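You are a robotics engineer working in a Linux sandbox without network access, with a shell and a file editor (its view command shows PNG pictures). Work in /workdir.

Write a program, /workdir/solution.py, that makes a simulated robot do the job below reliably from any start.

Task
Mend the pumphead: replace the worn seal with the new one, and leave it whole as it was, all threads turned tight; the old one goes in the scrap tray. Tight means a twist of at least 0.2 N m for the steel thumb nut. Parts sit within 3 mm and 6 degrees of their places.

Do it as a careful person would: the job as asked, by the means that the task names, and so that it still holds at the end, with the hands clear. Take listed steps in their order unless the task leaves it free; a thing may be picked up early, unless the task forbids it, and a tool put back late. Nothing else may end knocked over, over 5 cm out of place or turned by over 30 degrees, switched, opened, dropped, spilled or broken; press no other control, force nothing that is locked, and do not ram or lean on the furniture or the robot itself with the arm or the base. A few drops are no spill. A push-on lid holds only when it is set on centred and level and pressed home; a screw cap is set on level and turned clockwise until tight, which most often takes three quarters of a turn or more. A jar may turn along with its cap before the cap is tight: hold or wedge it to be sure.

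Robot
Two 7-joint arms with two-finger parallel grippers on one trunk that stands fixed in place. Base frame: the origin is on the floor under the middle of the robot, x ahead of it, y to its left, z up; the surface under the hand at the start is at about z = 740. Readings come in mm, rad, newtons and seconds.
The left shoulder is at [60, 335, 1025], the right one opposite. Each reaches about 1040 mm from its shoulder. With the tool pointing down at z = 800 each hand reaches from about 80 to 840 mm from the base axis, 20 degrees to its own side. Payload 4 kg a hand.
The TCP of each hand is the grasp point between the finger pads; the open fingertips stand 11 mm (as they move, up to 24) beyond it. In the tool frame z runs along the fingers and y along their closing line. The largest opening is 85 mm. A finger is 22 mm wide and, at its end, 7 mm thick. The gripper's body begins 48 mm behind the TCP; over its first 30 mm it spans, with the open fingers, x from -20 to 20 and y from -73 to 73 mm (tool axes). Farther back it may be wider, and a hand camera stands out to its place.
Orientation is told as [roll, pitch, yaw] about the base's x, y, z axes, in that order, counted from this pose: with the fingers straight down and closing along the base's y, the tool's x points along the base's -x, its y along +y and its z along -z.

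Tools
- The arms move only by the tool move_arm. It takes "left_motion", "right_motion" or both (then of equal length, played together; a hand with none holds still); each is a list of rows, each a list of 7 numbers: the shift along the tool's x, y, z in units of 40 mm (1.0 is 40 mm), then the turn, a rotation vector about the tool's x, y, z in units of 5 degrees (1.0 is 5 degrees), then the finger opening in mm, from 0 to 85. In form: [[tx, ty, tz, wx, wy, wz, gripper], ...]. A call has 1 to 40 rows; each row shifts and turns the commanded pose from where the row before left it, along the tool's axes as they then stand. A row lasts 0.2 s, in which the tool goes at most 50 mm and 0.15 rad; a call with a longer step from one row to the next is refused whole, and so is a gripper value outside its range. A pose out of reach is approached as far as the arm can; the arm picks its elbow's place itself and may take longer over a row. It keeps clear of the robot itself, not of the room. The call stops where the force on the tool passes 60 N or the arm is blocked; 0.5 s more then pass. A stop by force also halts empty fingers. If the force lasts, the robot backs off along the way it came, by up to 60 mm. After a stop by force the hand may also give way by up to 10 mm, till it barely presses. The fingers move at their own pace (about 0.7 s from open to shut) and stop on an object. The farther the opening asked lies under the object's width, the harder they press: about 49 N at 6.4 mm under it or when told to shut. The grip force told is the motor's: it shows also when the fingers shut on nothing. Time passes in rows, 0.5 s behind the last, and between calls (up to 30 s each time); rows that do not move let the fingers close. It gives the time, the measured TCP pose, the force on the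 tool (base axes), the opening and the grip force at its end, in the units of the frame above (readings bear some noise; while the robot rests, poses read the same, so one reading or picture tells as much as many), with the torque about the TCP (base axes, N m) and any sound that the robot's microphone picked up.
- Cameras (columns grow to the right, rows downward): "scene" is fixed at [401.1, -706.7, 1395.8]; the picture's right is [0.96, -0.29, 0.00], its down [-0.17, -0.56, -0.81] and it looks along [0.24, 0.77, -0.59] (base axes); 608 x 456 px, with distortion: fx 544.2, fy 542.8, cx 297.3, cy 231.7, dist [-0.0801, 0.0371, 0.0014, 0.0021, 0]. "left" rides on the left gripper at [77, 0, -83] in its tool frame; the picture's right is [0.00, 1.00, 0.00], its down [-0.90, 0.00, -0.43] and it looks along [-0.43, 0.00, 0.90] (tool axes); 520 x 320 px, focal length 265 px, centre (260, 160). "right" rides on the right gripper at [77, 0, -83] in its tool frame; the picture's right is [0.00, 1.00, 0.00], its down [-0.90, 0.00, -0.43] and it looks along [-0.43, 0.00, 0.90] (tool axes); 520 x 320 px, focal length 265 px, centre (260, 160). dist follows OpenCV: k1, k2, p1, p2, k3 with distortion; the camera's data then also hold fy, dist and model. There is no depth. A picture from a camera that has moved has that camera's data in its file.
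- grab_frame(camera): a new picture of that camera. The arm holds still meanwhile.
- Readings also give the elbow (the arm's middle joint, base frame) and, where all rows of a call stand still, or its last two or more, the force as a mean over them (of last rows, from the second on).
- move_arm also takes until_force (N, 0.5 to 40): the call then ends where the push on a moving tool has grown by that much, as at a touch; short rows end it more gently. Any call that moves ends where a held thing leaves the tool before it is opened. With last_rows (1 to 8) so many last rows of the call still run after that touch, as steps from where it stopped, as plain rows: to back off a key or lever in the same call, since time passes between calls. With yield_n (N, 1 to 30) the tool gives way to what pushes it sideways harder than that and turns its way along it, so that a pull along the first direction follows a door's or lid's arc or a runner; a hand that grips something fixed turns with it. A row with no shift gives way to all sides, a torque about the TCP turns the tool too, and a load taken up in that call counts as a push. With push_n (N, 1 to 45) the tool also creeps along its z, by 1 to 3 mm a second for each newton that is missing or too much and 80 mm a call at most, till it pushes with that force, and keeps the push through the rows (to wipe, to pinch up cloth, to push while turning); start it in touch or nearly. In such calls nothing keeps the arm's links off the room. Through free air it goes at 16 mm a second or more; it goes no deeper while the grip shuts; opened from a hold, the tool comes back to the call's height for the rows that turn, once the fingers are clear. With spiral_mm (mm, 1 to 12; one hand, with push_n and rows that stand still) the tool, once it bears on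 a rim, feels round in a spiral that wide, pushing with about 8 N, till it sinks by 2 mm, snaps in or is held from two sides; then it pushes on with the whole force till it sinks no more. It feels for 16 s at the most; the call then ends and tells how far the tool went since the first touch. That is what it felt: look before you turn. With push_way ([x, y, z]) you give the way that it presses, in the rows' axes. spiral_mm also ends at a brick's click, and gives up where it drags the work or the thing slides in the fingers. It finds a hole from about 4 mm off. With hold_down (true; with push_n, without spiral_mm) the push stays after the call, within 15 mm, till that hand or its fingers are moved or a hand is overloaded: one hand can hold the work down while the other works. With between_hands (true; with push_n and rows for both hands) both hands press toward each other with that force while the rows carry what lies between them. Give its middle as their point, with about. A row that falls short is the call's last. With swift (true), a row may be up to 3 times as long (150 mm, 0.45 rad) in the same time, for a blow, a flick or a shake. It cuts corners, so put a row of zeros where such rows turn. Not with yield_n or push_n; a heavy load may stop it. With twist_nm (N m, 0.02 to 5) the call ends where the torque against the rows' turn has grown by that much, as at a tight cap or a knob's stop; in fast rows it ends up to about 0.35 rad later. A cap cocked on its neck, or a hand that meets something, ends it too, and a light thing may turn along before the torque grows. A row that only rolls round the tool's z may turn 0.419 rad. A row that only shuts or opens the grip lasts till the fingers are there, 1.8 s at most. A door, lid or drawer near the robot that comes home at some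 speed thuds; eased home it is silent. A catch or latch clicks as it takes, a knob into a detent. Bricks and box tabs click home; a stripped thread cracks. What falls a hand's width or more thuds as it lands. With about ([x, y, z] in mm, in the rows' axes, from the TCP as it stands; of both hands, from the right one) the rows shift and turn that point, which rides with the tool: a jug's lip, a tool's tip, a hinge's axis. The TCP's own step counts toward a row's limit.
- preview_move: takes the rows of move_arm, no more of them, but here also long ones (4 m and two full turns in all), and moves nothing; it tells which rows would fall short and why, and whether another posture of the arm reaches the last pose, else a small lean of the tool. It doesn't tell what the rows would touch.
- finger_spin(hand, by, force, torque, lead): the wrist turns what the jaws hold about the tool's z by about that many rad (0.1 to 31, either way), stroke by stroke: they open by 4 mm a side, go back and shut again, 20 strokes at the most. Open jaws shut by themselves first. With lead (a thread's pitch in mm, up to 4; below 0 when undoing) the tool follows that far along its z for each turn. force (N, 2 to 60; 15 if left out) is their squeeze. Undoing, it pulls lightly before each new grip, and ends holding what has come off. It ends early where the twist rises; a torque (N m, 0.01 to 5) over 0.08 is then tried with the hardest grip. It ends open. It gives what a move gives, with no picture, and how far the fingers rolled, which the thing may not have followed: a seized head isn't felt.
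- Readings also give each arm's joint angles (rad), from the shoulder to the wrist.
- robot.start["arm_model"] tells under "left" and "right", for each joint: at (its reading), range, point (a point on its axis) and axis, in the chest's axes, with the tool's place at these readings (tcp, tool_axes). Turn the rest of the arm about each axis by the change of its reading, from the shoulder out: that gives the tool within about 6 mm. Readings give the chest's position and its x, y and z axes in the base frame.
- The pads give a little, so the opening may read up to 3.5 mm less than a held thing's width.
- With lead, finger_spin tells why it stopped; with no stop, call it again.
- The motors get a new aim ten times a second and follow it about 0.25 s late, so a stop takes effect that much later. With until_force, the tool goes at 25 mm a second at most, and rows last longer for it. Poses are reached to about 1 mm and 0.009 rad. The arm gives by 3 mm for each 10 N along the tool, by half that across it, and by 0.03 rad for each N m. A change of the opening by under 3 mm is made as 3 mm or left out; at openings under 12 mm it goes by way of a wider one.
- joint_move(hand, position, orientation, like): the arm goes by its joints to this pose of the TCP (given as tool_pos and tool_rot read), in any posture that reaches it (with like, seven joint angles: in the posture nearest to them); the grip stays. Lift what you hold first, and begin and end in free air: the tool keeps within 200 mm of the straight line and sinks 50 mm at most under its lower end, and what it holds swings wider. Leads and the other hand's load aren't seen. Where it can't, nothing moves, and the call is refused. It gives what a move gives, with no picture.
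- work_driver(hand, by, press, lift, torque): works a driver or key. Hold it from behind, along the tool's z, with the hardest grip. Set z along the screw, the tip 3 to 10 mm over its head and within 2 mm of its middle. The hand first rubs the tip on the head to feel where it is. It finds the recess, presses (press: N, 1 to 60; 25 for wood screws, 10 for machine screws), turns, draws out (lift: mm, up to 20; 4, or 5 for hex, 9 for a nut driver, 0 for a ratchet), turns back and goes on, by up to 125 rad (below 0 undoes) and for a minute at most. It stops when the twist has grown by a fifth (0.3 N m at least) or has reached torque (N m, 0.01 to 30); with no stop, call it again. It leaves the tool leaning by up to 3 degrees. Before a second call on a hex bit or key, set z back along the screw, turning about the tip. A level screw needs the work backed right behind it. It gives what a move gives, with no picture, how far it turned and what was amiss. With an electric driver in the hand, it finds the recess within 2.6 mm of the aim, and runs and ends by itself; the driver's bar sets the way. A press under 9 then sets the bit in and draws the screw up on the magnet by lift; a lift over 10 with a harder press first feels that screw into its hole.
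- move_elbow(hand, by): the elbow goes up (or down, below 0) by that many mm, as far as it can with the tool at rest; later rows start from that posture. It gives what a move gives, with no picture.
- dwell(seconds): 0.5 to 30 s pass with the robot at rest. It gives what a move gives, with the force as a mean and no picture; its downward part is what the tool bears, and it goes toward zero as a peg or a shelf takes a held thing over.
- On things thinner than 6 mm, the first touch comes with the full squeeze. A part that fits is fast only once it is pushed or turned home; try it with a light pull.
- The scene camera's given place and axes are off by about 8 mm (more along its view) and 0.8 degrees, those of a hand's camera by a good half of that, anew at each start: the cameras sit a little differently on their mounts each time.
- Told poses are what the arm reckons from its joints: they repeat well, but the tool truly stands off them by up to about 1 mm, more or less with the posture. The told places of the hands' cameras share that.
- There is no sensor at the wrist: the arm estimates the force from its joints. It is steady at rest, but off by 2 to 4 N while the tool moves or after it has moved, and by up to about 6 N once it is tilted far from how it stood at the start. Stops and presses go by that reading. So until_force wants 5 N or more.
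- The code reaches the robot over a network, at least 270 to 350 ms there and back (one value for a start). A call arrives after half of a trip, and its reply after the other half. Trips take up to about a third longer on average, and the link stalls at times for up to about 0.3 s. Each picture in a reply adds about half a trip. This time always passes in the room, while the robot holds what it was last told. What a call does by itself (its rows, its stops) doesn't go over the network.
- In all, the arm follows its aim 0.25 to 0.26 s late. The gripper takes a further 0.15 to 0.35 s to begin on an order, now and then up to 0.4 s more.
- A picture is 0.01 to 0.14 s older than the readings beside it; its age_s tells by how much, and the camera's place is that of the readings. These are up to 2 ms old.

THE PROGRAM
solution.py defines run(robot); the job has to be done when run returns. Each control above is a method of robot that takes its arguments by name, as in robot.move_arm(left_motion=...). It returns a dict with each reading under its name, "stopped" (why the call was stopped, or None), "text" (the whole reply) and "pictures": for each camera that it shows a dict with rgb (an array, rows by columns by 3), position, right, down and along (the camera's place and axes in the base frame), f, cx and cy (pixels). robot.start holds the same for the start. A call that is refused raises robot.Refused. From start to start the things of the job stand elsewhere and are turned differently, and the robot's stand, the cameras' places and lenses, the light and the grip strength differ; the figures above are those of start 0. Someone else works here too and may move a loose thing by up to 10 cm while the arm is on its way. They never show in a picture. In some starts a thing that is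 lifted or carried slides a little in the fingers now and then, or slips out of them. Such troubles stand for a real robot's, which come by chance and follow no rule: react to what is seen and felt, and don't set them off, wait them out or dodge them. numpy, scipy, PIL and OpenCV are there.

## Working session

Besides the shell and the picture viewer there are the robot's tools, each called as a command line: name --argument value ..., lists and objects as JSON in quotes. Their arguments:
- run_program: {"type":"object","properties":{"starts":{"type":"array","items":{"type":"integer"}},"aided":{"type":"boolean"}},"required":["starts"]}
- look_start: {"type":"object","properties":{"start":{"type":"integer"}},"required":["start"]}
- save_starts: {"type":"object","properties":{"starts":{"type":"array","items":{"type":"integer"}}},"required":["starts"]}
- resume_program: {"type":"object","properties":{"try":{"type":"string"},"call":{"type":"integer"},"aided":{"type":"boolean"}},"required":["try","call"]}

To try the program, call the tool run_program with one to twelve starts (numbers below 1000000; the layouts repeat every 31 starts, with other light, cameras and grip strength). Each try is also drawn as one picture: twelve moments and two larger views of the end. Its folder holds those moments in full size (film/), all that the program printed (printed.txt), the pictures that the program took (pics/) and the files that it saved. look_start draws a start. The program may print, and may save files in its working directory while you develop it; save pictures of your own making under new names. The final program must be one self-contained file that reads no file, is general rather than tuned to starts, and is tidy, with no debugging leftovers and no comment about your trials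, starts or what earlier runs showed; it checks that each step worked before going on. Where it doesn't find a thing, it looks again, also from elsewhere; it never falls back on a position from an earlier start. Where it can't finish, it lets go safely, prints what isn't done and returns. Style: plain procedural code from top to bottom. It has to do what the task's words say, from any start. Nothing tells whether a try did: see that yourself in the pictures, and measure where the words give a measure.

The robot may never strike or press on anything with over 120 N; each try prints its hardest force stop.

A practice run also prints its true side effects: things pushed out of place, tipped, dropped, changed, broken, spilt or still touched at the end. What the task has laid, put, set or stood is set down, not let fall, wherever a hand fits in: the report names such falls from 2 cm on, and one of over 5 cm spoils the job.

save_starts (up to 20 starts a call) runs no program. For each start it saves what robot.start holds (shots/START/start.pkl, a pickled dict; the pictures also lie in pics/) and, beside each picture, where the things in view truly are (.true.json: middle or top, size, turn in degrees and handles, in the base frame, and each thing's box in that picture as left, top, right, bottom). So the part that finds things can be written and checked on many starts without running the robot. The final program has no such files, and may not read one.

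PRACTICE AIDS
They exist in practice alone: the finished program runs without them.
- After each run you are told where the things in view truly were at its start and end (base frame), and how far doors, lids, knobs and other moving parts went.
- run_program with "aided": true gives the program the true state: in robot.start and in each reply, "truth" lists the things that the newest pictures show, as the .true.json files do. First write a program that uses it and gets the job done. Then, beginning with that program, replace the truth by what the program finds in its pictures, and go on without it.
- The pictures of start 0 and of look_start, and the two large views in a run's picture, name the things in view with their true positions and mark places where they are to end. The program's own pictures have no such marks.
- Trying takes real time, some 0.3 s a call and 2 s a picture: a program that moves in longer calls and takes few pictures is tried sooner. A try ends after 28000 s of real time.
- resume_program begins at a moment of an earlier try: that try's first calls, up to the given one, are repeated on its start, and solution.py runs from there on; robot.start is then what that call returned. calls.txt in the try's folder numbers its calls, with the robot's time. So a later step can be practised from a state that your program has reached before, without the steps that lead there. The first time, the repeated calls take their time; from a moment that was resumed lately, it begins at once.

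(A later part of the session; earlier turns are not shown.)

```bash
cd /workdir; sed -n 1040,1370p dev/main.py
```

```text
        cost += 100 * (1 - abs(tool[:, :, 1] @ closing) / np.hypot(*closing[:2]))
    best = cost.argmin()
    facing = 90 * lengthwise + 180 * (tool[best, :, 1] @ closing < 0)
    hold = SimpleNamespace(name=name, width=width, offset=offset[best], lean=lean[best], facing=facing, tip=tip)
    detour = lengthwise != (thing.circular or abs(toppled) > 20)
    return cost[best] + 30 * detour, poses[best], hold


def free_spots(name, hand, near):
    """Open places on the bare table, close to a point, where the part can be taken up again."""
    free = now.bare & (relief(name) < now.table + 1)
    room = cv2.distanceTransform(np.uint8(free), cv2.DIST_L2, 5) * CELL
    usable = (room > PARTS[name].size[0] / 2 + 34) & (CELLS[..., 0] > 370)
    goal = now.place["scrap tray"][0] if name == "worn seal" else seat_of(name, hand)[0]
    for user in (hand, hand_for(goal)):
        distance = np.linalg.norm(CELLS - SHOULDER[user][:2], axis=-1)
        usable &= (distance > 330) & (distance < 660)
    points = CELLS[::5, ::5][usable[::5, ::5]]
    points = points[np.argsort(np.linalg.norm(points - near[:2], axis=1))[:60:6]]
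    return np.c_[points, np.full(len(points), now.table)]


def plan_release(hand, hold, goal, near):
    """The pose at which a held part rests at its goal, or None if the hand cannot bring it there.

    Aside, a part that is not upright is turned toward upright as far as the hand can.
    """
    thing = PARTS[hold.name]
    yaws = heading(now.pump[hand][1][:, 0]) + np.arange(0, 360, 15)
    if goal == "seat":
        points, tilts = [seat_of(hold.name, hand)[0] + UP * THREAD * (hold.name in NUTS)], [hold.lean]
        if not thing.circular:
            yaws = yaws[0] - hold.facing + np.array([0, 180] if hold.name == "clamp bar" else [0])
        if abs(hold.lean) > 15 or hold.tip or hold.width != thing.size[1] or abs(hold.offset[0]) > 9:
            return None
    elif goal == "tray":
        centre, axes = now.place["scrap tray"]
        points = [centre + axes @ (x, y, -7) for x, y in ((0, 0), (20, 0), (-20, 0), (0, 12), (0, -12))]
        tilts = (0, 8, 16, 24, -8, -16, -24)
    else:
        points = free_spots(hold.name, hand, near)
        tilts = np.clip(hold.lean, *TILTS) * np.array([1, 0.5, 0] if abs(hold.lean) > 15 else [1])
        if not len(points):
            return None
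    poses = all_poses(hand, points, yaws, tilts)
    tool = tool_axes(poses)
    cost = np.linalg.norm(poses[:, :2] - points[0][:2], axis=1) / 30
    if goal == "aside":
        cost += abs(poses[:, 4] - tilts[0]) / 2
    poses[:, :3] -= tool @ hold.offset
    if goal != "seat":
        poses[:, 2] -= (tool[:, 2] @ (held_shape(hold) - hold.offset).T).min(1)

    shape = hand_shape(hold.width + CLEARANCE)
    height = relief(hold.name)
    rise = np.maximum(0, -headroom(poses, shape, height, 2))
    poses = raised(poses, rise)
    cost += awkwardness(hand, poses, shape, height) + rise + 1000 * (rise > (3 if goal == "seat" else 8))
    return poses[cost.argmin()] if cost.min() < 1000 else None


def grasp(hand, width):
    """Shuts the fingers and checks by their opening that they have the part."""
    set_fingers(hand, 0)
    if not -4.5 < opening_of(hand) - width < 2.5:
        set_fingers(hand, width + CLEARANCE)
        raise Mishap("the fingers did not close on it")


def loose_things(but):
    return [name for name in PARTS if name != but and not is_seated(name)]


def take(name, goal):
    """Grips a part in the best way there is, or else a neighbour that is in the way. Tells if it could."""
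    neighbours = [other for other in loose_things(name) if other not in ("worn seal", "scrap tray")
                  and cdist(body_of(name)[:, :2], body_of(other)[:, :2]).min() < 28]
    plans = []
    for other, hand, lengthwise in product([name] + neighbours, SIDE, (True, False)):
        cost, pose, hold = plan_grasp(other, hand, lengthwise)
        cost += 35 if other != name else 2 * (plan_release(hand, hold, goal, pose) is None)
        plans.append((cost + 0.3 * (hand != now.hand), hand, pose, hold))
    cost, hand, pose, hold = min(plans, key=lambda plan: plan[0])
    if cost >= 1000:
        return False
    now.failed.append(pose)
    now.sure.discard(hold.name)
    now.done.discard(hold.name)
    travel(hand, pose, hold.width + CLEARANCE)
    set_fingers(hand, hold.width + CLEARANCE)
    if lower(hand, pose) > 3:
        raise Mishap("the fingers landed on something")
    grasp(hand, hold.width)
    now.failed.pop()
    now.hold = hold
    return True


def measure_hold(view):
    """Finds how the part sits between the fingers now. The more it would have moved, the better it must fit."""
    hold, edges = now.hold, PARTS[now.hold.name].edges
    position, axes = measured(view.hand)
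    place = position + axes @ hold.offset, axes @ held_axes(hold)
    steady = fit([view], edges, place, (2.5, 1.5, 0, 0, 0, 0), 200, axes, axes)
    sagged = fit([view], edges, place, (0, 1.5, 7, 0, 8, 0), 2000, axes, axes)
    slid = fit([view], edges, place, (9, 1.5, 7, 0, 25, 0), 15000, axes, axes)
    found = (steady, sagged, slid)[np.argmax([steady.gain, sagged.gain / 1.15, slid.gain / 1.7])]
    if found.quality > 0.2:
        hold.offset = axes.T @ (found.place[0] - position) * [1, 0, 1]
        hold.lean += Rotation.from_matrix(found.place[1] @ place[1].T).as_rotvec(degrees=True) @ axes[:, 1]


def push_home(hand, pose):
    """Lowers the held part onto the studs or the piston, feeling for the hole if it catches."""
    for _ in range(3):
        if lower(hand, pose, past=6) < 2.5:
            break
        play(hand, np.zeros((2, 6)), push_n=10, spiral_mm=4)
        pose = np.r_[measured(hand)[0][:2], pose[2:]]
        if measured(hand)[0][2] - pose[2] < 2.5:
            break
        play(hand, np.tile([0, 0, -4, 0, 0, 0], (4, 1)))
        now.aim[hand] = measured(hand)
    else:
        raise Mishap("it did not go down onto its seat")
    if now.hold.name not in NUTS:
        lower(hand, pose, past=9, force=18 if now.hold.name == "new seal" else 8)


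def put(goal):
    """Puts the held part on its seat, in the tray or aside. Tells if this hand could do that."""
    hand, name = now.hand, now.hold.name
    for checked in (False, True):
        pose = plan_release(hand, now.hold, goal, pose_of(hand))
        if pose is None:
            return False
        carry(hand, pose)
        if not checked:
            view = look(hand)
            measure_hold(view)
            if goal == "seat":
                track_pump(view)
    now.failed.append(pose)
    if goal == "seat":
        push_home(hand, pose)
    elif lower(hand, pose, past=10) > 8:
        now.bare[rectangle((pose[:3], LEVEL), 50, 50)] = False
        raise Mishap("something is in the way under it")
    now.failed.pop()

    hold, now.hold = now.hold, None
    position, axes = measured(hand)
    centre = position + axes @ hold.offset
    centre[2] = {"aside": now.table, "tray": now.table + 4}.get(goal, 0) + PARTS[name].size[2] / 2
    now.place[name] = seat_of(name, hand) if goal == "seat" else (centre, turn("z", pose[3] + hold.facing))
    set_fingers(hand, hold.width + CLEARANCE)
    if abs(hold.lean - pose[4]) < 10 and not hold.tip:
        now.sure.add(name)
    if goal == "seat" and name in NUTS:
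        screw_on(hand, name)
    if goal != "aside":
        now.done.add(name)
    return True


# ---------------------------------------------------------------- the thumb nuts

def grip_nut(hand, name, risen, yaw):
    """Opens the fingers, swings round to a yaw and grips a nut that stands some way up its stud."""
    pose = pose_at(seat_of(name, hand)[0] + UP * (risen + 20.5), yaw)
    set_fingers(hand, NUT_WIDTH + CLEARANCE)
    glide(hand, pose_at(pose, pose_of(hand)[3]))
    roll(hand, yaw)
    glide(hand, pose)
    grasp(hand, NUT_WIDTH)


def unscrew(name):
    """Turns a nut off its stud stroke by stroke, until it follows a light pull."""
    hand = hand_for(now.place[name][0])
    centre = seat_of(name, hand)[0]
    first, last = yaw_range(hand, centre)
    pose = pose_at(centre + UP * 21, first)
    travel(hand, pose, NUT_WIDTH + CLEARANCE)
    if lower(hand, pose) > 3:
        raise Mishap("the fingers landed on something")
    now.sure.discard(name)
    now.done.discard(name)
    risen, stroke = 0.0, PITCH * (last - first) / 360
    for _ in range(16):
        grip_nut(hand, name, risen, first)
        roll(hand, last, stroke)
        risen = min(risen + stroke, THREAD)
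        if risen > THREAD - 2:
            before, pose = measured(hand)[0][2], pose_of(hand)
            follow(hand, between(pose, raised(pose, 4.5), 1.5))
            if measured(hand)[0][2] - before > 2.5:
                now.hold = SimpleNamespace(name=name, width=NUT_WIDTH, offset=UP * 20.5, lean=0.0, facing=0, tip=0)
                return
            follow(hand, [pose])
    set_fingers(hand, NUT_WIDTH + CLEARANCE)
    raise Unfinished(f"the {name} does not come off")


def screw_on(hand, name):
    """Turns a nut down stroke by stroke, until it resists the twist right after three fresh grips."""
    last, first = yaw_range(hand, seat_of(name, hand)[0])
    risen, firm = THREAD, 0
    for _ in range(30):
        grip_nut(hand, name, risen, first)
        if risen > THREAD - 1.5:
            follow(hand, [raised(pose_of(hand), -2)])
        stopped = roll(hand, last, -PITCH * (first - last) / 360, twist_nm=TWIST)
        yaw = pose_of(hand)[3]
        if stopped:
            roll(hand, max(last, yaw - 40))
        risen = max(0.0, risen - PITCH * (first - pose_of(hand)[3]) / 360)
        firm = firm + 1 if stopped and first - yaw < 25 else 0
        if firm == 3:
            break
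    set_fingers(hand, NUT_WIDTH + CLEARANCE)
    if firm < 3 or risen > 2:
        raise Mishap("it did not run down its stud and tighten")


# ---------------------------------------------------------------- the job

def is_seated(name):
    centre, axes = now.place[name]
    if not PARTS[name].seat:
        return False
    seat, pump = seat_of(name, hand_for(centre))
    return (np.linalg.norm(centre - seat) < 3 and axes[2, 2] > 0.99
            and (name != "head block" or axes[:, 0] @ pump[:, 0] > 0))


def has_arrived(name, goal):
    centre = now.place[name][0]
    if goal == "seat":
        return is_seated(name)
    if goal == "tray":
        middle, axes = now.place["scrap tray"]
        return (abs(axes.T @ (centre - middle)) < (52, 37, 8)).all()
    return centre[2] < now.table + 40


def is_on_stud(name):
    centre = now.place[name][0]
    return name in NUTS and (abs(centre - seat_of(name, hand_for(centre))[0]) < (4, 4, THREAD + 3)).all()


def bring(name, goal):
    """Takes a part to its goal ("aside", "tray" or "seat"), again if need be, until it is seen there.

    One that has only fallen into its place is taken up and set down properly.
    """
    upset = False
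    for _ in range(16):
        try:
            if now.hold and not put("aside"):
                raise Unfinished(f"there is no room for the {now.hold.name}")
            if goal == "tray":
                find("scrap tray")
            find(name)
            for other in loose_things(name) if upset else ():
                find(other, widely=False)  # it may have been knocked away
            upset = False
            if has_arrived(name, goal) and (goal == "aside" or name in now.done):
                return
            if is_on_stud(name):
                unscrew(name)
            elif not take(name, goal):
                if has_arrived(name, goal):
                    return
                raise Unfinished(f"the {name} lies where the fingers cannot take it")
            if now.hold.name == name:
                put(goal)
        except Mishap as mishap:
            print(f"The {name}: {mishap}.")
            upset = True
    raise Unfinished(f"the {name} could not be brought to its place")


def withdraw():
    """Sets down what is still held and takes the hand away."""
    for _ in range(3):
        try:
            if now.hold and not put("aside"):
                lower(now.hand, pose_of(now.hand), past=now.aim[now.hand][0][2] - now.table)
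                now.hold = None
                set_fingers(now.hand, 50)
            travel(now.hand, REST[now.hand], 85)
            return
        except (Mishap, now.robot.Refused) as mishap:
            print(f"While withdrawing: {mishap}.")


def begin(robot):
    now.robot, now.reading = robot, robot.start
    now.random = np.random.default_rng(0)
    now.hand, now.hold = "right", None
    now.aim = {hand: measured(hand) for hand in SIDE}
    now.grip = {hand: 85 for hand in SIDE}
    now.mount = {hand: np.zeros(6) for hand in SIDE}
    now.shade = {hand: table_shade(robot.start["pictures"][hand]["rgb"]) for hand in SIDE}
    now.table, now.ground = 740.0, np.zeros(CELLS.shape[:2], np.float32)
    now.pump, now.place = {}, {}  # the pump's place as each hand sees it, and the places of the parts
    now.sure = set()              # parts that have not been disturbed since they were seen or set down
    now.done = set()              # parts that a hand has set down at their goal, and tightened there
    now.failed = []               # poses at which taking or putting went wrong


def run(robot):
    steps = [("inlet nut", "aside"), ("outlet nut", "aside"), ("clamp bar", "aside"), ("head block", "aside"),
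             ("worn seal", "tray"), ("new seal", "seat"), ("head block", "seat"), ("clamp bar", "seat"),
             ("outlet nut", "seat"), ("inlet nut", "seat")]
    begin(robot)
    try:
        learn_bench()
        while steps:
            bring(*steps[0])
            steps.pop(0)
        steps = [("worn seal", "tray")]
        bring(*steps[0])  # a last look that it still lies there
        print("The seal is replaced, the nuts are tight and the worn seal lies in the scrap tray.")
    except (Unfinished, Mishap, robot.Refused) as trouble:
        print(f"Stopped: {trouble}. Not done: " + ", ".join(f"{name} ({goal})" for name, goal in steps) + ".")
    withdraw()
```

run_program --starts '[229,230,231,232,233,234,235,236,237,238,239,240]'

```text
start 229: the program ran to its end; ended at 1104 s after 452 calls; force stops 0; side effects: none; picture: runs/042_start229/film.png
truly, at the start (base frame, mm): wash housing middle [638.0, -50.0, 789.0], turned -90.0 degrees; seal middle [501.0, 299.0, 744.0], turned -93.0 degrees; steel head block middle [638.0, -50.0, 811.0], turned -90.0 degrees; clamp bar middle [638.0, -50.0, 830.0], turned -90.0 degrees; steel thumb nut middle [638.0, -25.0, 842.0], turned -90.0 degrees; steel thumb nut middle [638.0, -75.0, 842.0], turned -90.0 degrees; scrap top [539.0, -226.0, 744.0], turned -124.0 degrees; scrap tray middle [539.0, -226.0, 751.0], turned -124.0 degrees; dark parts board middle [672.0, 150.0, 746.0], turned -99.0 degrees
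truly, at the end (base frame, mm): wash housing middle [638.0, -50.0, 789.0], turned -90.0 degrees; steel head block middle [637.0, -50.0, 811.0], turned -90.0 degrees; clamp bar middle [637.0, -50.0, 830.0], turned -90.0 degrees; steel thumb nut middle [638.0, -25.0, 842.0], turned -171.0 degrees; steel thumb nut middle [638.0, -75.0, 842.0], turned -82.0 degrees; worn seal middle [540.0, -225.0, 748.0], turned -100.0 degrees; scrap top [539.0, -226.0, 744.0], turned -124.0 degrees; scrap tray middle [539.0, -226.0, 751.0], turned -124.0 degrees
The seal is replaced, the nuts are tight and the worn seal lies in the scrap tray.

start 230: the program ran to its end; ended at 1196 s after 469 calls; force stops 0; side effects: none; picture: runs/042_start230/film.png
truly, at the start (base frame, mm): wash housing middle [638.0, -100.0, 789.0], turned -90.0 degrees; seal middle [555.0, 206.0, 749.0], turned -116.0 degrees; steel head block middle [638.0, -100.0, 811.0], turned -90.0 degrees; clamp bar middle [638.0, -100.0, 830.0], turned -90.0 degrees; steel thumb nut middle [638.0, -75.0, 842.0], turned -90.0 degrees; steel thumb nut middle [638.0, -125.0, 842.0], turned -90.0 degrees; scrap top [594.0, -271.0, 744.0], turned -105.0 degrees; dark parts board middle [659.0, 133.0, 746.0], turned -92.0 degrees; scrap tray middle [594.0, -271.0, 751.0], turned -105.0 degrees
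truly, at the end (base frame, mm): wash housing middle [638.0, -100.0, 789.0], turned -90.0 degrees; steel head block middle [638.0, -99.0, 811.0], turned -90.0 degrees; clamp bar middle [638.0, -99.0, 830.0], turned -89.0 degrees; steel thumb nut middle [638.0, -75.0, 842.0], turned -143.0 degrees; steel thumb nut middle [638.0, -125.0, 842.0], turned -128.0 degrees; worn seal middle [593.0, -270.0, 748.0], turned -84.0 degrees; scrap top [594.0, -271.0, 744.0], turned -105.0 degrees; scrap tray middle [594.0, -271.0, 751.0], turned -105.0 degrees
The seal is replaced, the nuts are tight and the worn seal lies in the scrap tray.

start 231: the program ran to its end; ended at 1567 s after 299 calls; force stops 0; side effects: none; picture: runs/042_start231/film.png
truly, at the start (base frame, mm): wash housing middle [638.0, -50.0, 789.0], turned -90.0 degrees; seal middle [586.0, 181.0, 752.0], turned -129.0 degrees; steel head block middle [638.0, -50.0, 811.0], turned -90.0 degrees; clamp bar middle [638.0, -50.0, 830.0], turned -90.0 degrees; steel thumb nut middle [638.0, -25.0, 842.0], turned -90.0 degrees; steel thumb nut middle [638.0, -75.0, 842.0], turned -90.0 degrees; scrap top [577.0, -261.0, 744.0], turned -87.0 degrees; scrap tray middle [577.0, -261.0, 751.0], turned -87.0 degrees; dark parts board middle [556.0, 173.0, 746.0], turned -117.0 degrees
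truly, at the end (base frame, mm): steel thumb nut middle [380.0, -641.0, 753.0], turned -81.0 degrees; scrap top [577.0, -261.0, 744.0], turned -87.0 degrees; scrap tray middle [577.0, -261.0, 751.0], turned -87.0 degrees; dark parts board middle [556.0, 173.0, 746.0], turned -117.0 degrees
The inlet nut: it slipped out of the fingers.
Stopped: the inlet nut was not found. Not done: inlet nut (aside), outlet nut (aside), clamp bar (aside), head block (aside), worn seal (tray), new seal (seat), head block (seat), clamp bar (seat), outlet nut (seat), inlet nut (seat).

start 232: the program ran to its end; ended at 1120 s after 457 calls; force stops 0; side effects: none; picture: runs/042_start232/film.png
truly, at the start (base frame, mm): wash housing middle [638.0, -50.0, 789.0], turned -90.0 degrees; seal middle [757.0, 238.0, 744.0], turned -139.0 degrees; steel head block middle [638.0, -50.0, 811.0], turned -90.0 degrees; clamp bar middle [638.0, -50.0, 830.0], turned -90.0 degrees; steel thumb nut middle [638.0, -25.0, 842.0], turned -90.0 degrees; steel thumb nut middle [638.0, -75.0, 842.0], turned -90.0 degrees; scrap top [632.0, -237.0, 744.0], turned -99.0 degrees; dark parts board middle [595.0, 148.0, 746.0], turned -88.0 degrees; scrap tray middle [632.0, -237.0, 751.0], turned -99.0 degrees
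truly, at the end (base frame, mm): wash housing middle [638.0, -50.0, 789.0], turned -90.0 degrees; backup ring middle [638.0, -50.0, 800.0], turned -90.0 degrees; seal middle [638.0, -50.0, 808.0], turned -131.0 degrees; steel head block middle [638.0, -49.0, 811.0], turned -90.0 degrees; clamp bar middle [638.0, -50.0, 830.0], turned -90.0 degrees; steel thumb nut middle [638.0, -25.0, 842.0], turned -157.0 degrees; steel thumb nut middle [638.0, -75.0, 842.0], turned -77.0 degrees; worn seal middle [631.0, -236.0, 748.0], turned -90.0 degrees; scrap top [632.0, -237.0, 744.0], turned -99.0 degrees; scrap tray middle [632.0, -237.0, 751.0], turned -99.0 degrees; dark parts board middle [595.0, 148.0, 746.0], turned -88.0 degrees
The seal is replaced, the nuts are tight and the worn seal lies in the scrap tray.

start 233: the program ran to its end; ended at 1175 s after 461 calls; force stops 0; side effects: none; picture: runs/042_start233/film.png
truly, at the start (base frame, mm): wash housing middle [638.0, 50.0, 789.0], turned -90.0 degrees; seal middle [595.0, 112.0, 752.0], turned 16.0 degrees; steel head block middle [638.0, 50.0, 811.0], turned -90.0 degrees; clamp bar middle [638.0, 50.0, 830.0], turned -90.0 degrees; steel thumb nut middle [638.0, 75.0, 842.0], turned -90.0 degrees; steel thumb nut middle [638.0, 25.0, 842.0], turned -90.0 degrees; scrap top [643.0, -102.0, 744.0], turned -90.0 degrees; scrap tray middle [643.0, -102.0, 751.0], turned -90.0 degrees; dark parts board middle [604.0, 308.0, 746.0], turned -71.0 degrees
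truly, at the end (base frame, mm): wash housing middle [637.0, 50.0, 789.0], turned -90.0 degrees; steel head block middle [638.0, 50.0, 811.0], turned -90.0 degrees; clamp bar middle [638.0, 50.0, 830.0], turned -90.0 degrees; steel thumb nut middle [638.0, 75.0, 842.0], turned 169.0 degrees; steel thumb nut middle [638.0, 25.0, 842.0], turned 123.0 degrees; worn seal middle [643.0, -105.0, 748.0], turned -97.0 degrees; scrap top [643.0, -102.0, 744.0], turned -90.0 degrees; dark parts board middle [604.0, 308.0, 746.0], turned -71.0 degrees; manifold lid middle [638.0, -760.0, 768.0], turned 180.0 degrees
The seal is replaced, the nuts are tight and the worn seal lies in the scrap tray.

start 234: the program ran to its end; ended at 1192 s after 467 calls; force stops 0; side effects: none; picture: runs/042_start234/film.png
truly, at the start (base frame, mm): wash housing middle [688.0, 0.0, 789.0], turned -90.0 degrees; seal middle [539.0, 195.0, 752.0], turned -33.0 degrees; steel head block middle [688.0, 0.0, 811.0], turned -90.0 degrees; clamp bar middle [688.0, 0.0, 830.0], turned -90.0 degrees; steel thumb nut middle [688.0, 25.0, 842.0], turned -90.0 degrees; steel thumb nut middle [688.0, -25.0, 842.0], turned -90.0 degrees; scrap top [576.0, -157.0, 744.0], turned -85.0 degrees; scrap tray middle [576.0, -157.0, 751.0], turned -85.0 degrees; dark parts board middle [550.0, 206.0, 746.0], turned -51.0 degrees
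truly, at the end (base frame, mm): wash housing middle [688.0, 0.0, 789.0], turned -90.0 degrees; steel head block middle [688.0, 1.0, 811.0], turned -90.0 degrees; clamp bar middle [688.0, 0.0, 830.0], turned 90.0 degrees; steel thumb nut middle [688.0, 25.0, 842.0], turned 40.0 degrees; steel thumb nut middle [688.0, -25.0, 842.0], turned -82.0 degrees; worn seal middle [577.0, -156.0, 748.0], turned -91.0 degrees; scrap top [576.0, -157.0, 744.0], turned -85.0 degrees; dark parts board middle [550.0, 206.0, 746.0], turned -51.0 degrees; scrap tray middle [576.0, -157.0, 751.0], turned -85.0 degrees
The seal is replaced, the nuts are tight and the worn seal lies in the scrap tray.

start 235: the program ran to its end; ended at 1196 s after 477 calls; force stops 0; side effects: none; picture: runs/042_start235/film.png
truly, at the start (base frame, mm): wash housing middle [638.0, 50.0, 789.0], turned -90.0 degrees; seal middle [477.0, 94.0, 744.0], turned 30.0 degrees; steel head block middle [638.0, 50.0, 811.0], turned -90.0 degrees; clamp bar middle [638.0, 50.0, 830.0], turned -90.0 degrees; steel thumb nut middle [638.0, 75.0, 842.0], turned -90.0 degrees; steel thumb nut middle [638.0, 25.0, 842.0], turned -90.0 degrees; scrap top [595.0, -169.0, 744.0], turned -96.0 degrees; dark parts board middle [673.0, 288.0, 746.0], turned -81.0 degrees; scrap tray middle [595.0, -169.0, 751.0], turned -96.0 degrees
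truly, at the end (base frame, mm): wash housing middle [638.0, 50.0, 789.0], turned -90.0 degrees; steel head block middle [638.0, 50.0, 811.0], turned -90.0 degrees; clamp bar middle [637.0, 50.0, 830.0], turned -90.0 degrees; steel thumb nut middle [638.0, 75.0, 842.0], turned -155.0 degrees; steel thumb nut middle [638.0, 25.0, 842.0], turned 142.0 degrees; worn seal middle [595.0, -168.0, 748.0], turned -104.0 degrees; scrap top [595.0, -169.0, 744.0], turned -96.0 degrees; red fitting middle [452.0, 687.0, 747.0], turned 90.0 degrees; dark parts board middle [673.0, 288.0, 746.0], turned -81.0 degrees; scrap tray middle [595.0, -169.0, 751.0], turned -96.0 degrees; manifold lid middle [638.0, -760.0, 768.0], turned 180.0 degrees
The worn seal: it slipped out of the fingers.
The seal is replaced, the nuts are tight and the worn seal lies in the scrap tray.

start 236: the program ran to its end; ended at 1186 s after 461 calls; force stops 0; side effects: none; picture: runs/042_start236/film.png
truly, at the start (base frame, mm): wash housing middle [688.0, 0.0, 789.0], turned -90.0 degrees; seal middle [592.0, 234.0, 752.0], turned 155.0 degrees; steel head block middle [688.0, 0.0, 811.0], turned -90.0 degrees; clamp bar middle [688.0, 0.0, 830.0], turned -90.0 degrees; steel thumb nut middle [688.0, 25.0, 842.0], turned -90.0 degrees; steel thumb nut middle [688.0, -25.0, 842.0], turned -90.0 degrees; scrap top [650.0, -192.0, 744.0], turned -95.0 degrees; scrap tray middle [650.0, -192.0, 751.0], turned -95.0 degrees; dark parts board middle [617.0, 182.0, 746.0], turned -50.0 degrees
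truly, at the end (base frame, mm): wash housing middle [688.0, 0.0, 789.0], turned -90.0 degrees; steel head block middle [689.0, 0.0, 811.0], turned -90.0 degrees; clamp bar middle [688.0, 0.0, 830.0], turned -90.0 degrees; steel thumb nut middle [688.0, 25.0, 842.0], turned -176.0 degrees; steel thumb nut middle [688.0, -25.0, 842.0], turned -78.0 degrees; worn seal middle [650.0, -195.0, 748.0], turned -67.0 degrees; scrap top [650.0, -193.0, 744.0], turned -95.0 degrees; red fitting middle [502.0, 637.0, 747.0], turned 90.0 degrees; dark parts board middle [617.0, 182.0, 746.0], turned -50.0 degrees; scrap tray middle [650.0, -193.0, 751.0], turned -95.0 degrees
The seal is replaced, the nuts are tight and the worn seal lies in the scrap tray.

start 237: the program ran to its end; ended at 1255 s after 459 calls; force stops 0; side effects: none; picture: runs/042_start237/film.png
truly, at the start (base frame, mm): wash housing middle [638.0, 50.0, 789.0], turned -90.0 degrees; seal middle [540.0, 89.0, 744.0], turned -88.0 degrees; steel head block middle [638.0, 50.0, 811.0], turned -90.0 degrees; clamp bar middle [638.0, 50.0, 830.0], turned -90.0 degrees; steel thumb nut middle [638.0, 75.0, 842.0], turned -90.0 degrees; steel thumb nut middle [638.0, 25.0, 842.0], turned -90.0 degrees; scrap top [717.0, -141.0, 744.0], turned -97.0 degrees; dark parts board middle [617.0, 277.0, 746.0], turned -88.0 degrees; scrap tray middle [717.0, -141.0, 751.0], turned -97.0 degrees
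truly, at the end (base frame, mm): wash housing middle [639.0, 50.0, 789.0], turned -90.0 degrees; steel head block middle [638.0, 50.0, 811.0], turned -90.0 degrees; clamp bar middle [639.0, 50.0, 830.0], turned -90.0 degrees; steel thumb nut middle [638.0, 75.0, 842.0], turned 33.0 degrees; steel thumb nut middle [638.0, 25.0, 842.0], turned -112.0 degrees; dark parts board middle [617.0, 277.0, 746.0], turned -88.0 degrees; manifold lid middle [638.0, -760.0, 768.0], turned -180.0 degrees
The seal is replaced, the nuts are tight and the worn seal lies in the scrap tray.

start 238: the program ran to its end; ended at 1271 s after 477 calls; force stops 0; side effects: none; picture: runs/042_start238/film.png
truly, at the start (base frame, mm): wash housing middle [638.0, -50.0, 789.0], turned -90.0 degrees; seal middle [427.0, 303.0, 744.0], turned 51.0 degrees; steel head block middle [638.0, -50.0, 811.0], turned -90.0 degrees; clamp bar middle [638.0, -50.0, 830.0], turned -90.0 degrees; steel thumb nut middle [638.0, -25.0, 842.0], turned -90.0 degrees; steel thumb nut middle [638.0, -75.0, 842.0], turned -90.0 degrees; scrap top [538.0, -172.0, 744.0], turned -67.0 degrees; scrap tray middle [538.0, -172.0, 751.0], turned -67.0 degrees; dark parts board middle [603.0, 136.0, 746.0], turned -75.0 degrees
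truly, at the end (base frame, mm): wash housing middle [638.0, -50.0, 789.0], turned -90.0 degrees; backup ring middle [638.0, -50.0, 800.0], turned -90.0 degrees; seal middle [638.0, -50.0, 808.0], turned 71.0 degrees; steel head block middle [638.0, -50.0, 811.0], turned -90.0 degrees; clamp bar middle [638.0, -50.0, 830.0], turned -90.0 degrees; steel thumb nut middle [638.0, -25.0, 842.0], turned -97.0 degrees; steel thumb nut middle [638.0, -75.0, 842.0], turned 116.0 degrees; worn seal middle [539.0, -171.0, 748.0], turned -90.0 degrees; scrap top [538.0, -172.0, 744.0], turned -67.0 degrees; red fitting middle [452.0, 587.0, 747.0], turned 90.0 degrees; scrap tray middle [538.0, -172.0, 751.0], turned -67.0 degrees
The head block: it slipped out of the fingers.
The seal is replaced, the nuts are tight and the worn seal lies in the scrap tray.

start 239: the program ran to its end; ended at 1108 s after 460 calls; force stops 0; side effects: none; picture: runs/042_start239/film.png
truly, at the start (base frame, mm): wash housing middle [688.0, -100.0, 789.0], turned -90.0 degrees; seal middle [610.0, 199.0, 749.0], turned -178.0 degrees; steel head block middle [688.0, -100.0, 811.0], turned -90.0 degrees; clamp bar middle [688.0, -100.0, 830.0], turned -90.0 degrees; steel thumb nut middle [688.0, -75.0, 842.0], turned -90.0 degrees; steel thumb nut middle [688.0, -125.0, 842.0], turned -90.0 degrees; scrap top [676.0, -259.0, 744.0], turned -115.0 degrees
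truly, at the end (base frame, mm): seal middle [688.0, -100.0, 808.0], turned 160.0 degrees; steel head block middle [689.0, -100.0, 811.0], turned -90.0 degrees; steel thumb nut middle [688.0, -125.0, 842.0], turned -81.0 degrees; worn seal middle [676.0, -258.0, 748.0], turned -90.0 degrees; scrap top [676.0, -259.0, 744.0], turned -115.0 degrees; red fitting middle [502.0, 537.0, 747.0], turned 90.0 degrees; scrap tray middle [676.0, -259.0, 751.0], turned -115.0 degrees
The seal is replaced, the nuts are tight and the worn seal lies in the scrap tray.

start 240: the program ran to its end; ended at 1157 s after 462 calls; force stops 0; side effects: none; picture: runs/042_start240/film.png
truly, at the start (base frame, mm): wash housing middle [688.0, -100.0, 789.0], turned -90.0 degrees; seal middle [698.0, 270.0, 744.0], turned -48.0 degrees; steel head block middle [688.0, -100.0, 811.0], turned -90.0 degrees; clamp bar middle [688.0, -100.0, 830.0], turned -90.0 degrees; steel thumb nut middle [688.0, -75.0, 842.0], turned -90.0 degrees; steel thumb nut middle [688.0, -125.0, 842.0], turned -90.0 degrees; scrap top [687.0, -305.0, 744.0], turned -63.0 degrees; scrap tray middle [687.0, -305.0, 751.0], turned -63.0 degrees; dark parts board middle [666.0, 81.0, 746.0], turned -93.0 degrees
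truly, at the end (base frame, mm): seal middle [688.0, -99.0, 808.0], turned -64.0 degrees; worn seal middle [687.0, -304.0, 748.0], turned -90.0 degrees; scrap top [687.0, -305.0, 744.0], turned -63.0 degrees; scrap tray middle [687.0, -305.0, 751.0], turned -63.0 degrees
The seal is replaced, the nuts are tight and the worn seal lies in the scrap tray.
```

View /workdir/runs/042_start231/film.png

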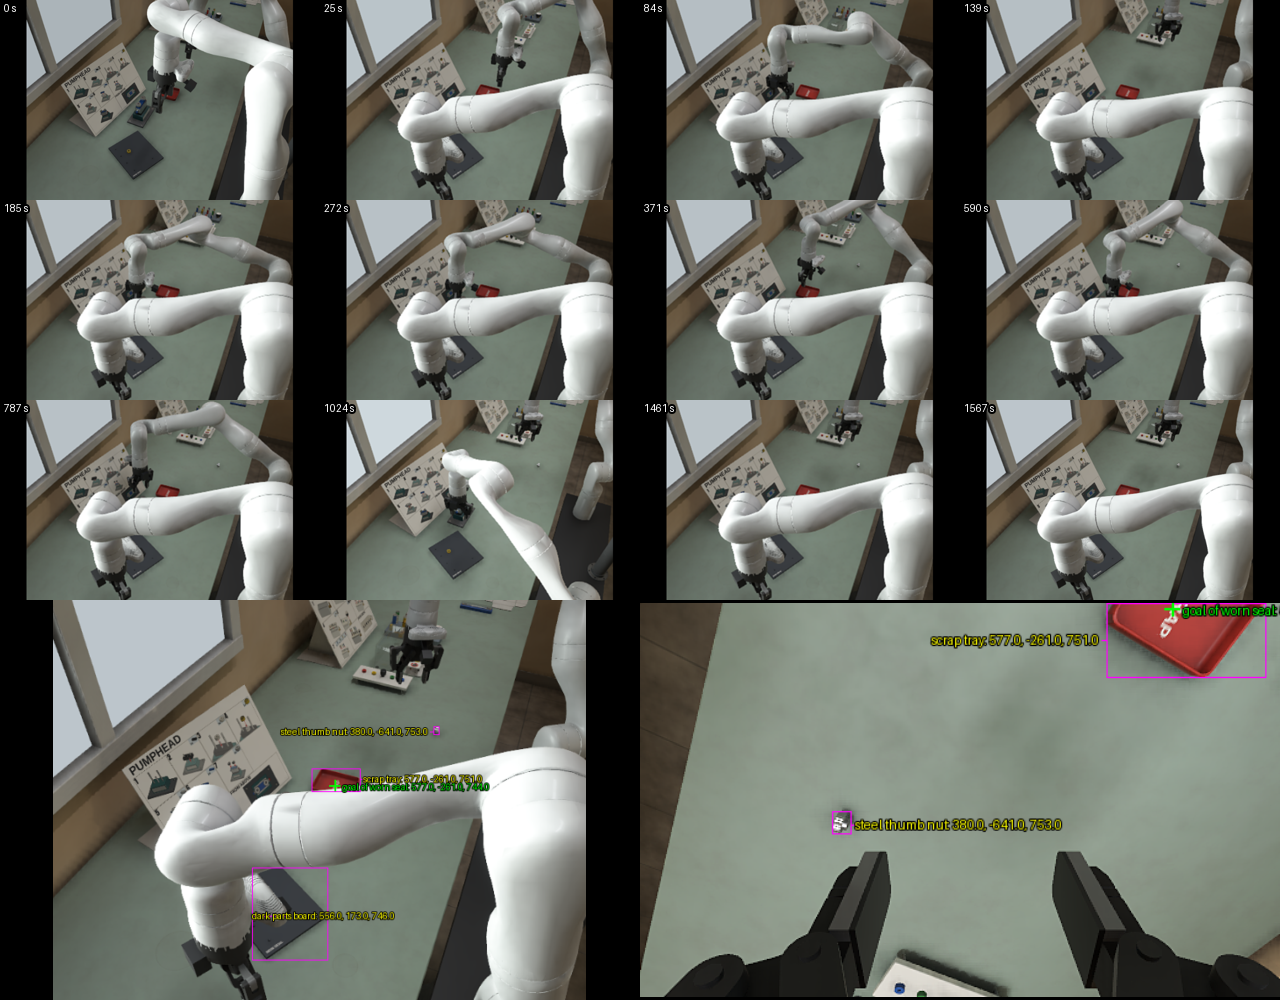

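```bash
cd /workdir; sed -n 60,150p runs/042_start231/calls.txt | cut -c1-200; ls runs/042_start231 runs/042_start231/pics | head -120; cat dev/endpics.py; cat dev/drill.py
```

```text
60 194.7 s move_arm
61 196.8 s move_arm
62 202.5 s move_arm
63 204.4 s move_arm
64 205.6 s move_arm
65 211.3 s move_arm
66 212.4 s move_arm
67 214.3 s move_arm
68 220.1 s move_arm
69 221.8 s move_arm
70 222.9 s move_arm
71 228.6 s move_arm
72 229.7 s move_arm
73 231.6 s move_arm
74 237.3 s move_arm
75 239.0 s move_arm
76 240.1 s move_arm
77 245.9 s move_arm
78 247.2 s move_arm
79 249.0 s move_arm
80 254.7 s move_arm
81 256.4 s move_arm
82 257.4 s move_arm
83 263.1 s move_arm
84 264.2 s move_arm
85 266.0 s move_arm
86 271.8 s move_arm
87 273.3 s move_arm
88 274.4 s move_arm
89 276.9 s move_arm
90 278.0 s move_arm
91 283.8 s move_arm
92 284.9 s move_arm
93 286.9 s move_arm
94 292.8 s move_arm
95 294.4 s move_arm
96 295.8 s move_arm
97 297.6 s move_arm
98 299.4 s move_arm
99 300.4 s move_arm
100 300.8 s grab_frame
101 318.4 s move_arm
102 321.1 s move_arm
103 321.6 s grab_frame
104 343.7 s move_arm
105 344.1 s grab_frame
106 371.0 s move_arm
107 372.5 s move_arm
108 373.0 s grab_frame
109 385.6 s move_arm
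110 386.0 s grab_frame
111 405.9 s move_arm
112 407.6 s move_arm
113 408.0 s grab_frame
114 415.2 s move_arm
115 418.2 s move_arm
116 418.8 s grab_frame
117 440.6 s move_arm
118 440.9 s grab_frame
119 474.4 s move_arm
120 478.4 s move_arm
121 478.8 s grab_frame
122 488.0 s move_arm
123 492.7 s move_arm
124 494.3 s move_arm
125 494.6 s grab_frame
126 518.9 s move_arm
127 522.5 s move_arm
128 524.2 s move_arm
129 524.6 s grab_frame
130 528.5 s move_arm
131 531.6 s move_arm
132 532.0 s grab_frame
133 554.9 s move_arm
134 558.1 s move_arm
135 558.5 s grab_frame
136 590.4 s move_arm
137 590.8 s grab_frame
138 597.3 s move_arm
139 603.2 s move_arm
140 604.5 s move_arm
141 604.9 s grab_frame
142 618.4 s move_arm
143 618.8 s grab_frame
144 650.4 s move_arm
145 650.8 s grab_frame
146 661.5 s move_arm
147 661.9 s grab_frame
148 676.3 s move_arm
149 678.0 s move_arm
150 678.5 s grab_frame
runs/042_start231:
calls.txt
film
film.png
pics
printed.txt
solution.py

runs/042_start231/pics:
000_left.json
000_left.png
000_right.json
000_right.png
000_scene.json
000_scene.png
007_left.json
007_left.png
009_left.json
009_left.png
013_right.json
013_right.png
016_right.json
016_right.png
020_left.json
020_left.png
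023_left.json
023_left.png
025_left.json
025_left.png
028_left.json
028_left.png
032_right.json
032_right.png
035_right.json
035_right.png
037_right.json
037_right.png
040_right.json
040_right.png
049_right.json
049_right.png
051_right.json
051_right.png
056_left.json
056_left.png
059_left.json
059_left.png
063_right.json
063_right.png
125_right.json
125_right.png
129_right.json
129_right.png
132_right.json
132_right.png
136_right.json
136_right.png
138_right.json
138_right.png
142_right.json
142_right.png
145_right.json
145_right.png
148_right.json
148_right.png
152_left.json
152_left.png
156_left.json
156_left.png
161_left.json
161_left.png
164_left.json
164_left.png
168_right.json
168_right.png
171_right.json
171_right.png
175_right.json
175_right.png
177_right.json
177_right.png
180_right.json
180_right.png
182_right.json
182_right.png
185_right.json
185_right.png
189_right.json
189_right.png
191_right.json
191_right.png
195_right.json
195_right.png
199_right.json
199_right.png
203_right.json
203_right.png
208_right.json
208_right.png
211_right.json
211_right.png
215_right.json
215_right.png
219_right.json
219_right.png
223_left.json
223_left.png
226_left.json
226_left.png
229_left.json
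229_left.png
231_left.json
231_left.png
233_left.json
233_left.png
235_left.json
235_left.png
238_left.json
238_left.png
240_left.json
import sys,glob,cv2,numpy as np
rows=[]
for r in sys.argv[2:]:
    fs=sorted(glob.glob(f'{r}/pics/*.png'),key=lambda f:int(f.split('/')[-1].split('_')[0]))
    ims=[cv2.imread(f) for f in (fs[-3],fs[-1])]
    ims=[i[:260,110:410] for i in ims]
    im=np.hstack(ims).copy(); cv2.putText(im,r[-3:],(4,20),0,0.7,(0,0,255),2); rows.append(im)
while len(rows)%2: rows.append(rows[0]*0)
cv2.imwrite(sys.argv[1],np.vstack([np.hstack(rows[i:i+2]) for i in range(0,len(rows),2)]))

# ======== drop drill (development only) ========
_DROP = SimpleNamespace(rng=None, count={}, P=0.45, most=1)
_follow = follow
def follow(hand, poses, **options):
    if _DROP.rng is None:
        _DROP.rng = np.random.default_rng(int(now.robot.start['pictures']['left']['rgb'].sum()) + _SEED)
    poses = np.array(poses)
    if now.hold and not options and np.linalg.norm((poses[-1] - pose_of(hand))[:2]) > 40:
        key = (now.hold.name, _D.step)
        if _DROP.count.get(key, 0) < _DROP.most and _DROP.rng.random() < _DROP.P:
            _DROP.count[key] = _DROP.count.get(key, 0) + 1
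            k = int(_DROP.rng.integers(0, len(poses)))
            if k: _follow(hand, poses[:k])
            print(f"DRILL drop {key} at {measured(hand)[0]} pump {now.pump[hand][0]}")
            now.robot.move_arm(**{hand + '_motion': [[0, 0, 0, 0, 0, 0, float(min(85, now.hold.width + 12))]] * 3})
            now.robot.move_arm(**{hand + '_motion': [[0, 0, 0, 0, 0, 0, 0]] * 2})
            poses = poses[k:]
    return _follow(hand, poses, **options)
_bring2 = bring
def bring(name, goal):
    _D.step = goal
    return _bring2(name, goal)
_SEED = 4
_look3 = look
def look(hand):
    if now.reading['clock'] > 4200: raise Unfinished('DRILL time limit')
    return _look3(hand)
```

```bash
cd /workdir; python3 dev/endpics.py dev/end.png $(ls -d runs/042_* | grep -v 231); python3 dev/sealpics.py dev/end2.png $(ls -d runs/042_* | grep -v 231); 
python3 - <<'E'
import cv2,glob,numpy as np
fs=sorted(glob.glob('runs/042_*/pics/000_scene.png'))
ims=[cv2.resize(cv2.imread(f),(456,342)) for f in fs]
cv2.imwrite('dev/scenes.png',np.vstack([np.hstack(ims[i:i+4]) for i in range(0,12,4)]))
E
ls shots | wc -l; ls dev
```

```text
31
b1.py
b2.py
b3.py
c1.py
c2.py
crop.py
drill.py
e.py
e1.py
e10.py
e11.py
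e12.py
e13.py
e2.py
e3.py
e4.py
e5.py
e6.py
e7.py
e8.py
e9.py
ed.py
end.png
end2.png
endpics.py
face.pkl
face3.pkl
face4.pkl
face5.pkl
flip.png
flipfirst.py
h0.pkl
h1.pkl
holds.pkl
lay.py
lib0.py
lows.py
main.py
main_v1.py
main_v2.py
main_v3.py
main_v4.py
main_v5.py
main_v6.py
main_v7.py
main_v8.py
main_v9.py
mk.py
mk.sh
mkres.py
nA.txt
nA2.txt
nC.txt
nC2.txt
nutcases.pkl
nuts.pkl
o.png
o1.py
o2.py
off.py
r0.txt
r1.txt
scenes.png
sealpics.py
sh.sh
sm.sh
t1.py
t2.py
t3.py
t4.py
t5.py
t6.py
t7.py
t8.py
t_117.py
t_bar.py
t_face.py
t_face2.py
t_face3.py
t_face4.py
t_face5.py
t_face6.py
t_face7.py
t_flip.py
t_flipw.py
tl.py
turnover.py
tw.py
tw2.py
v1.py
wrap.py
```

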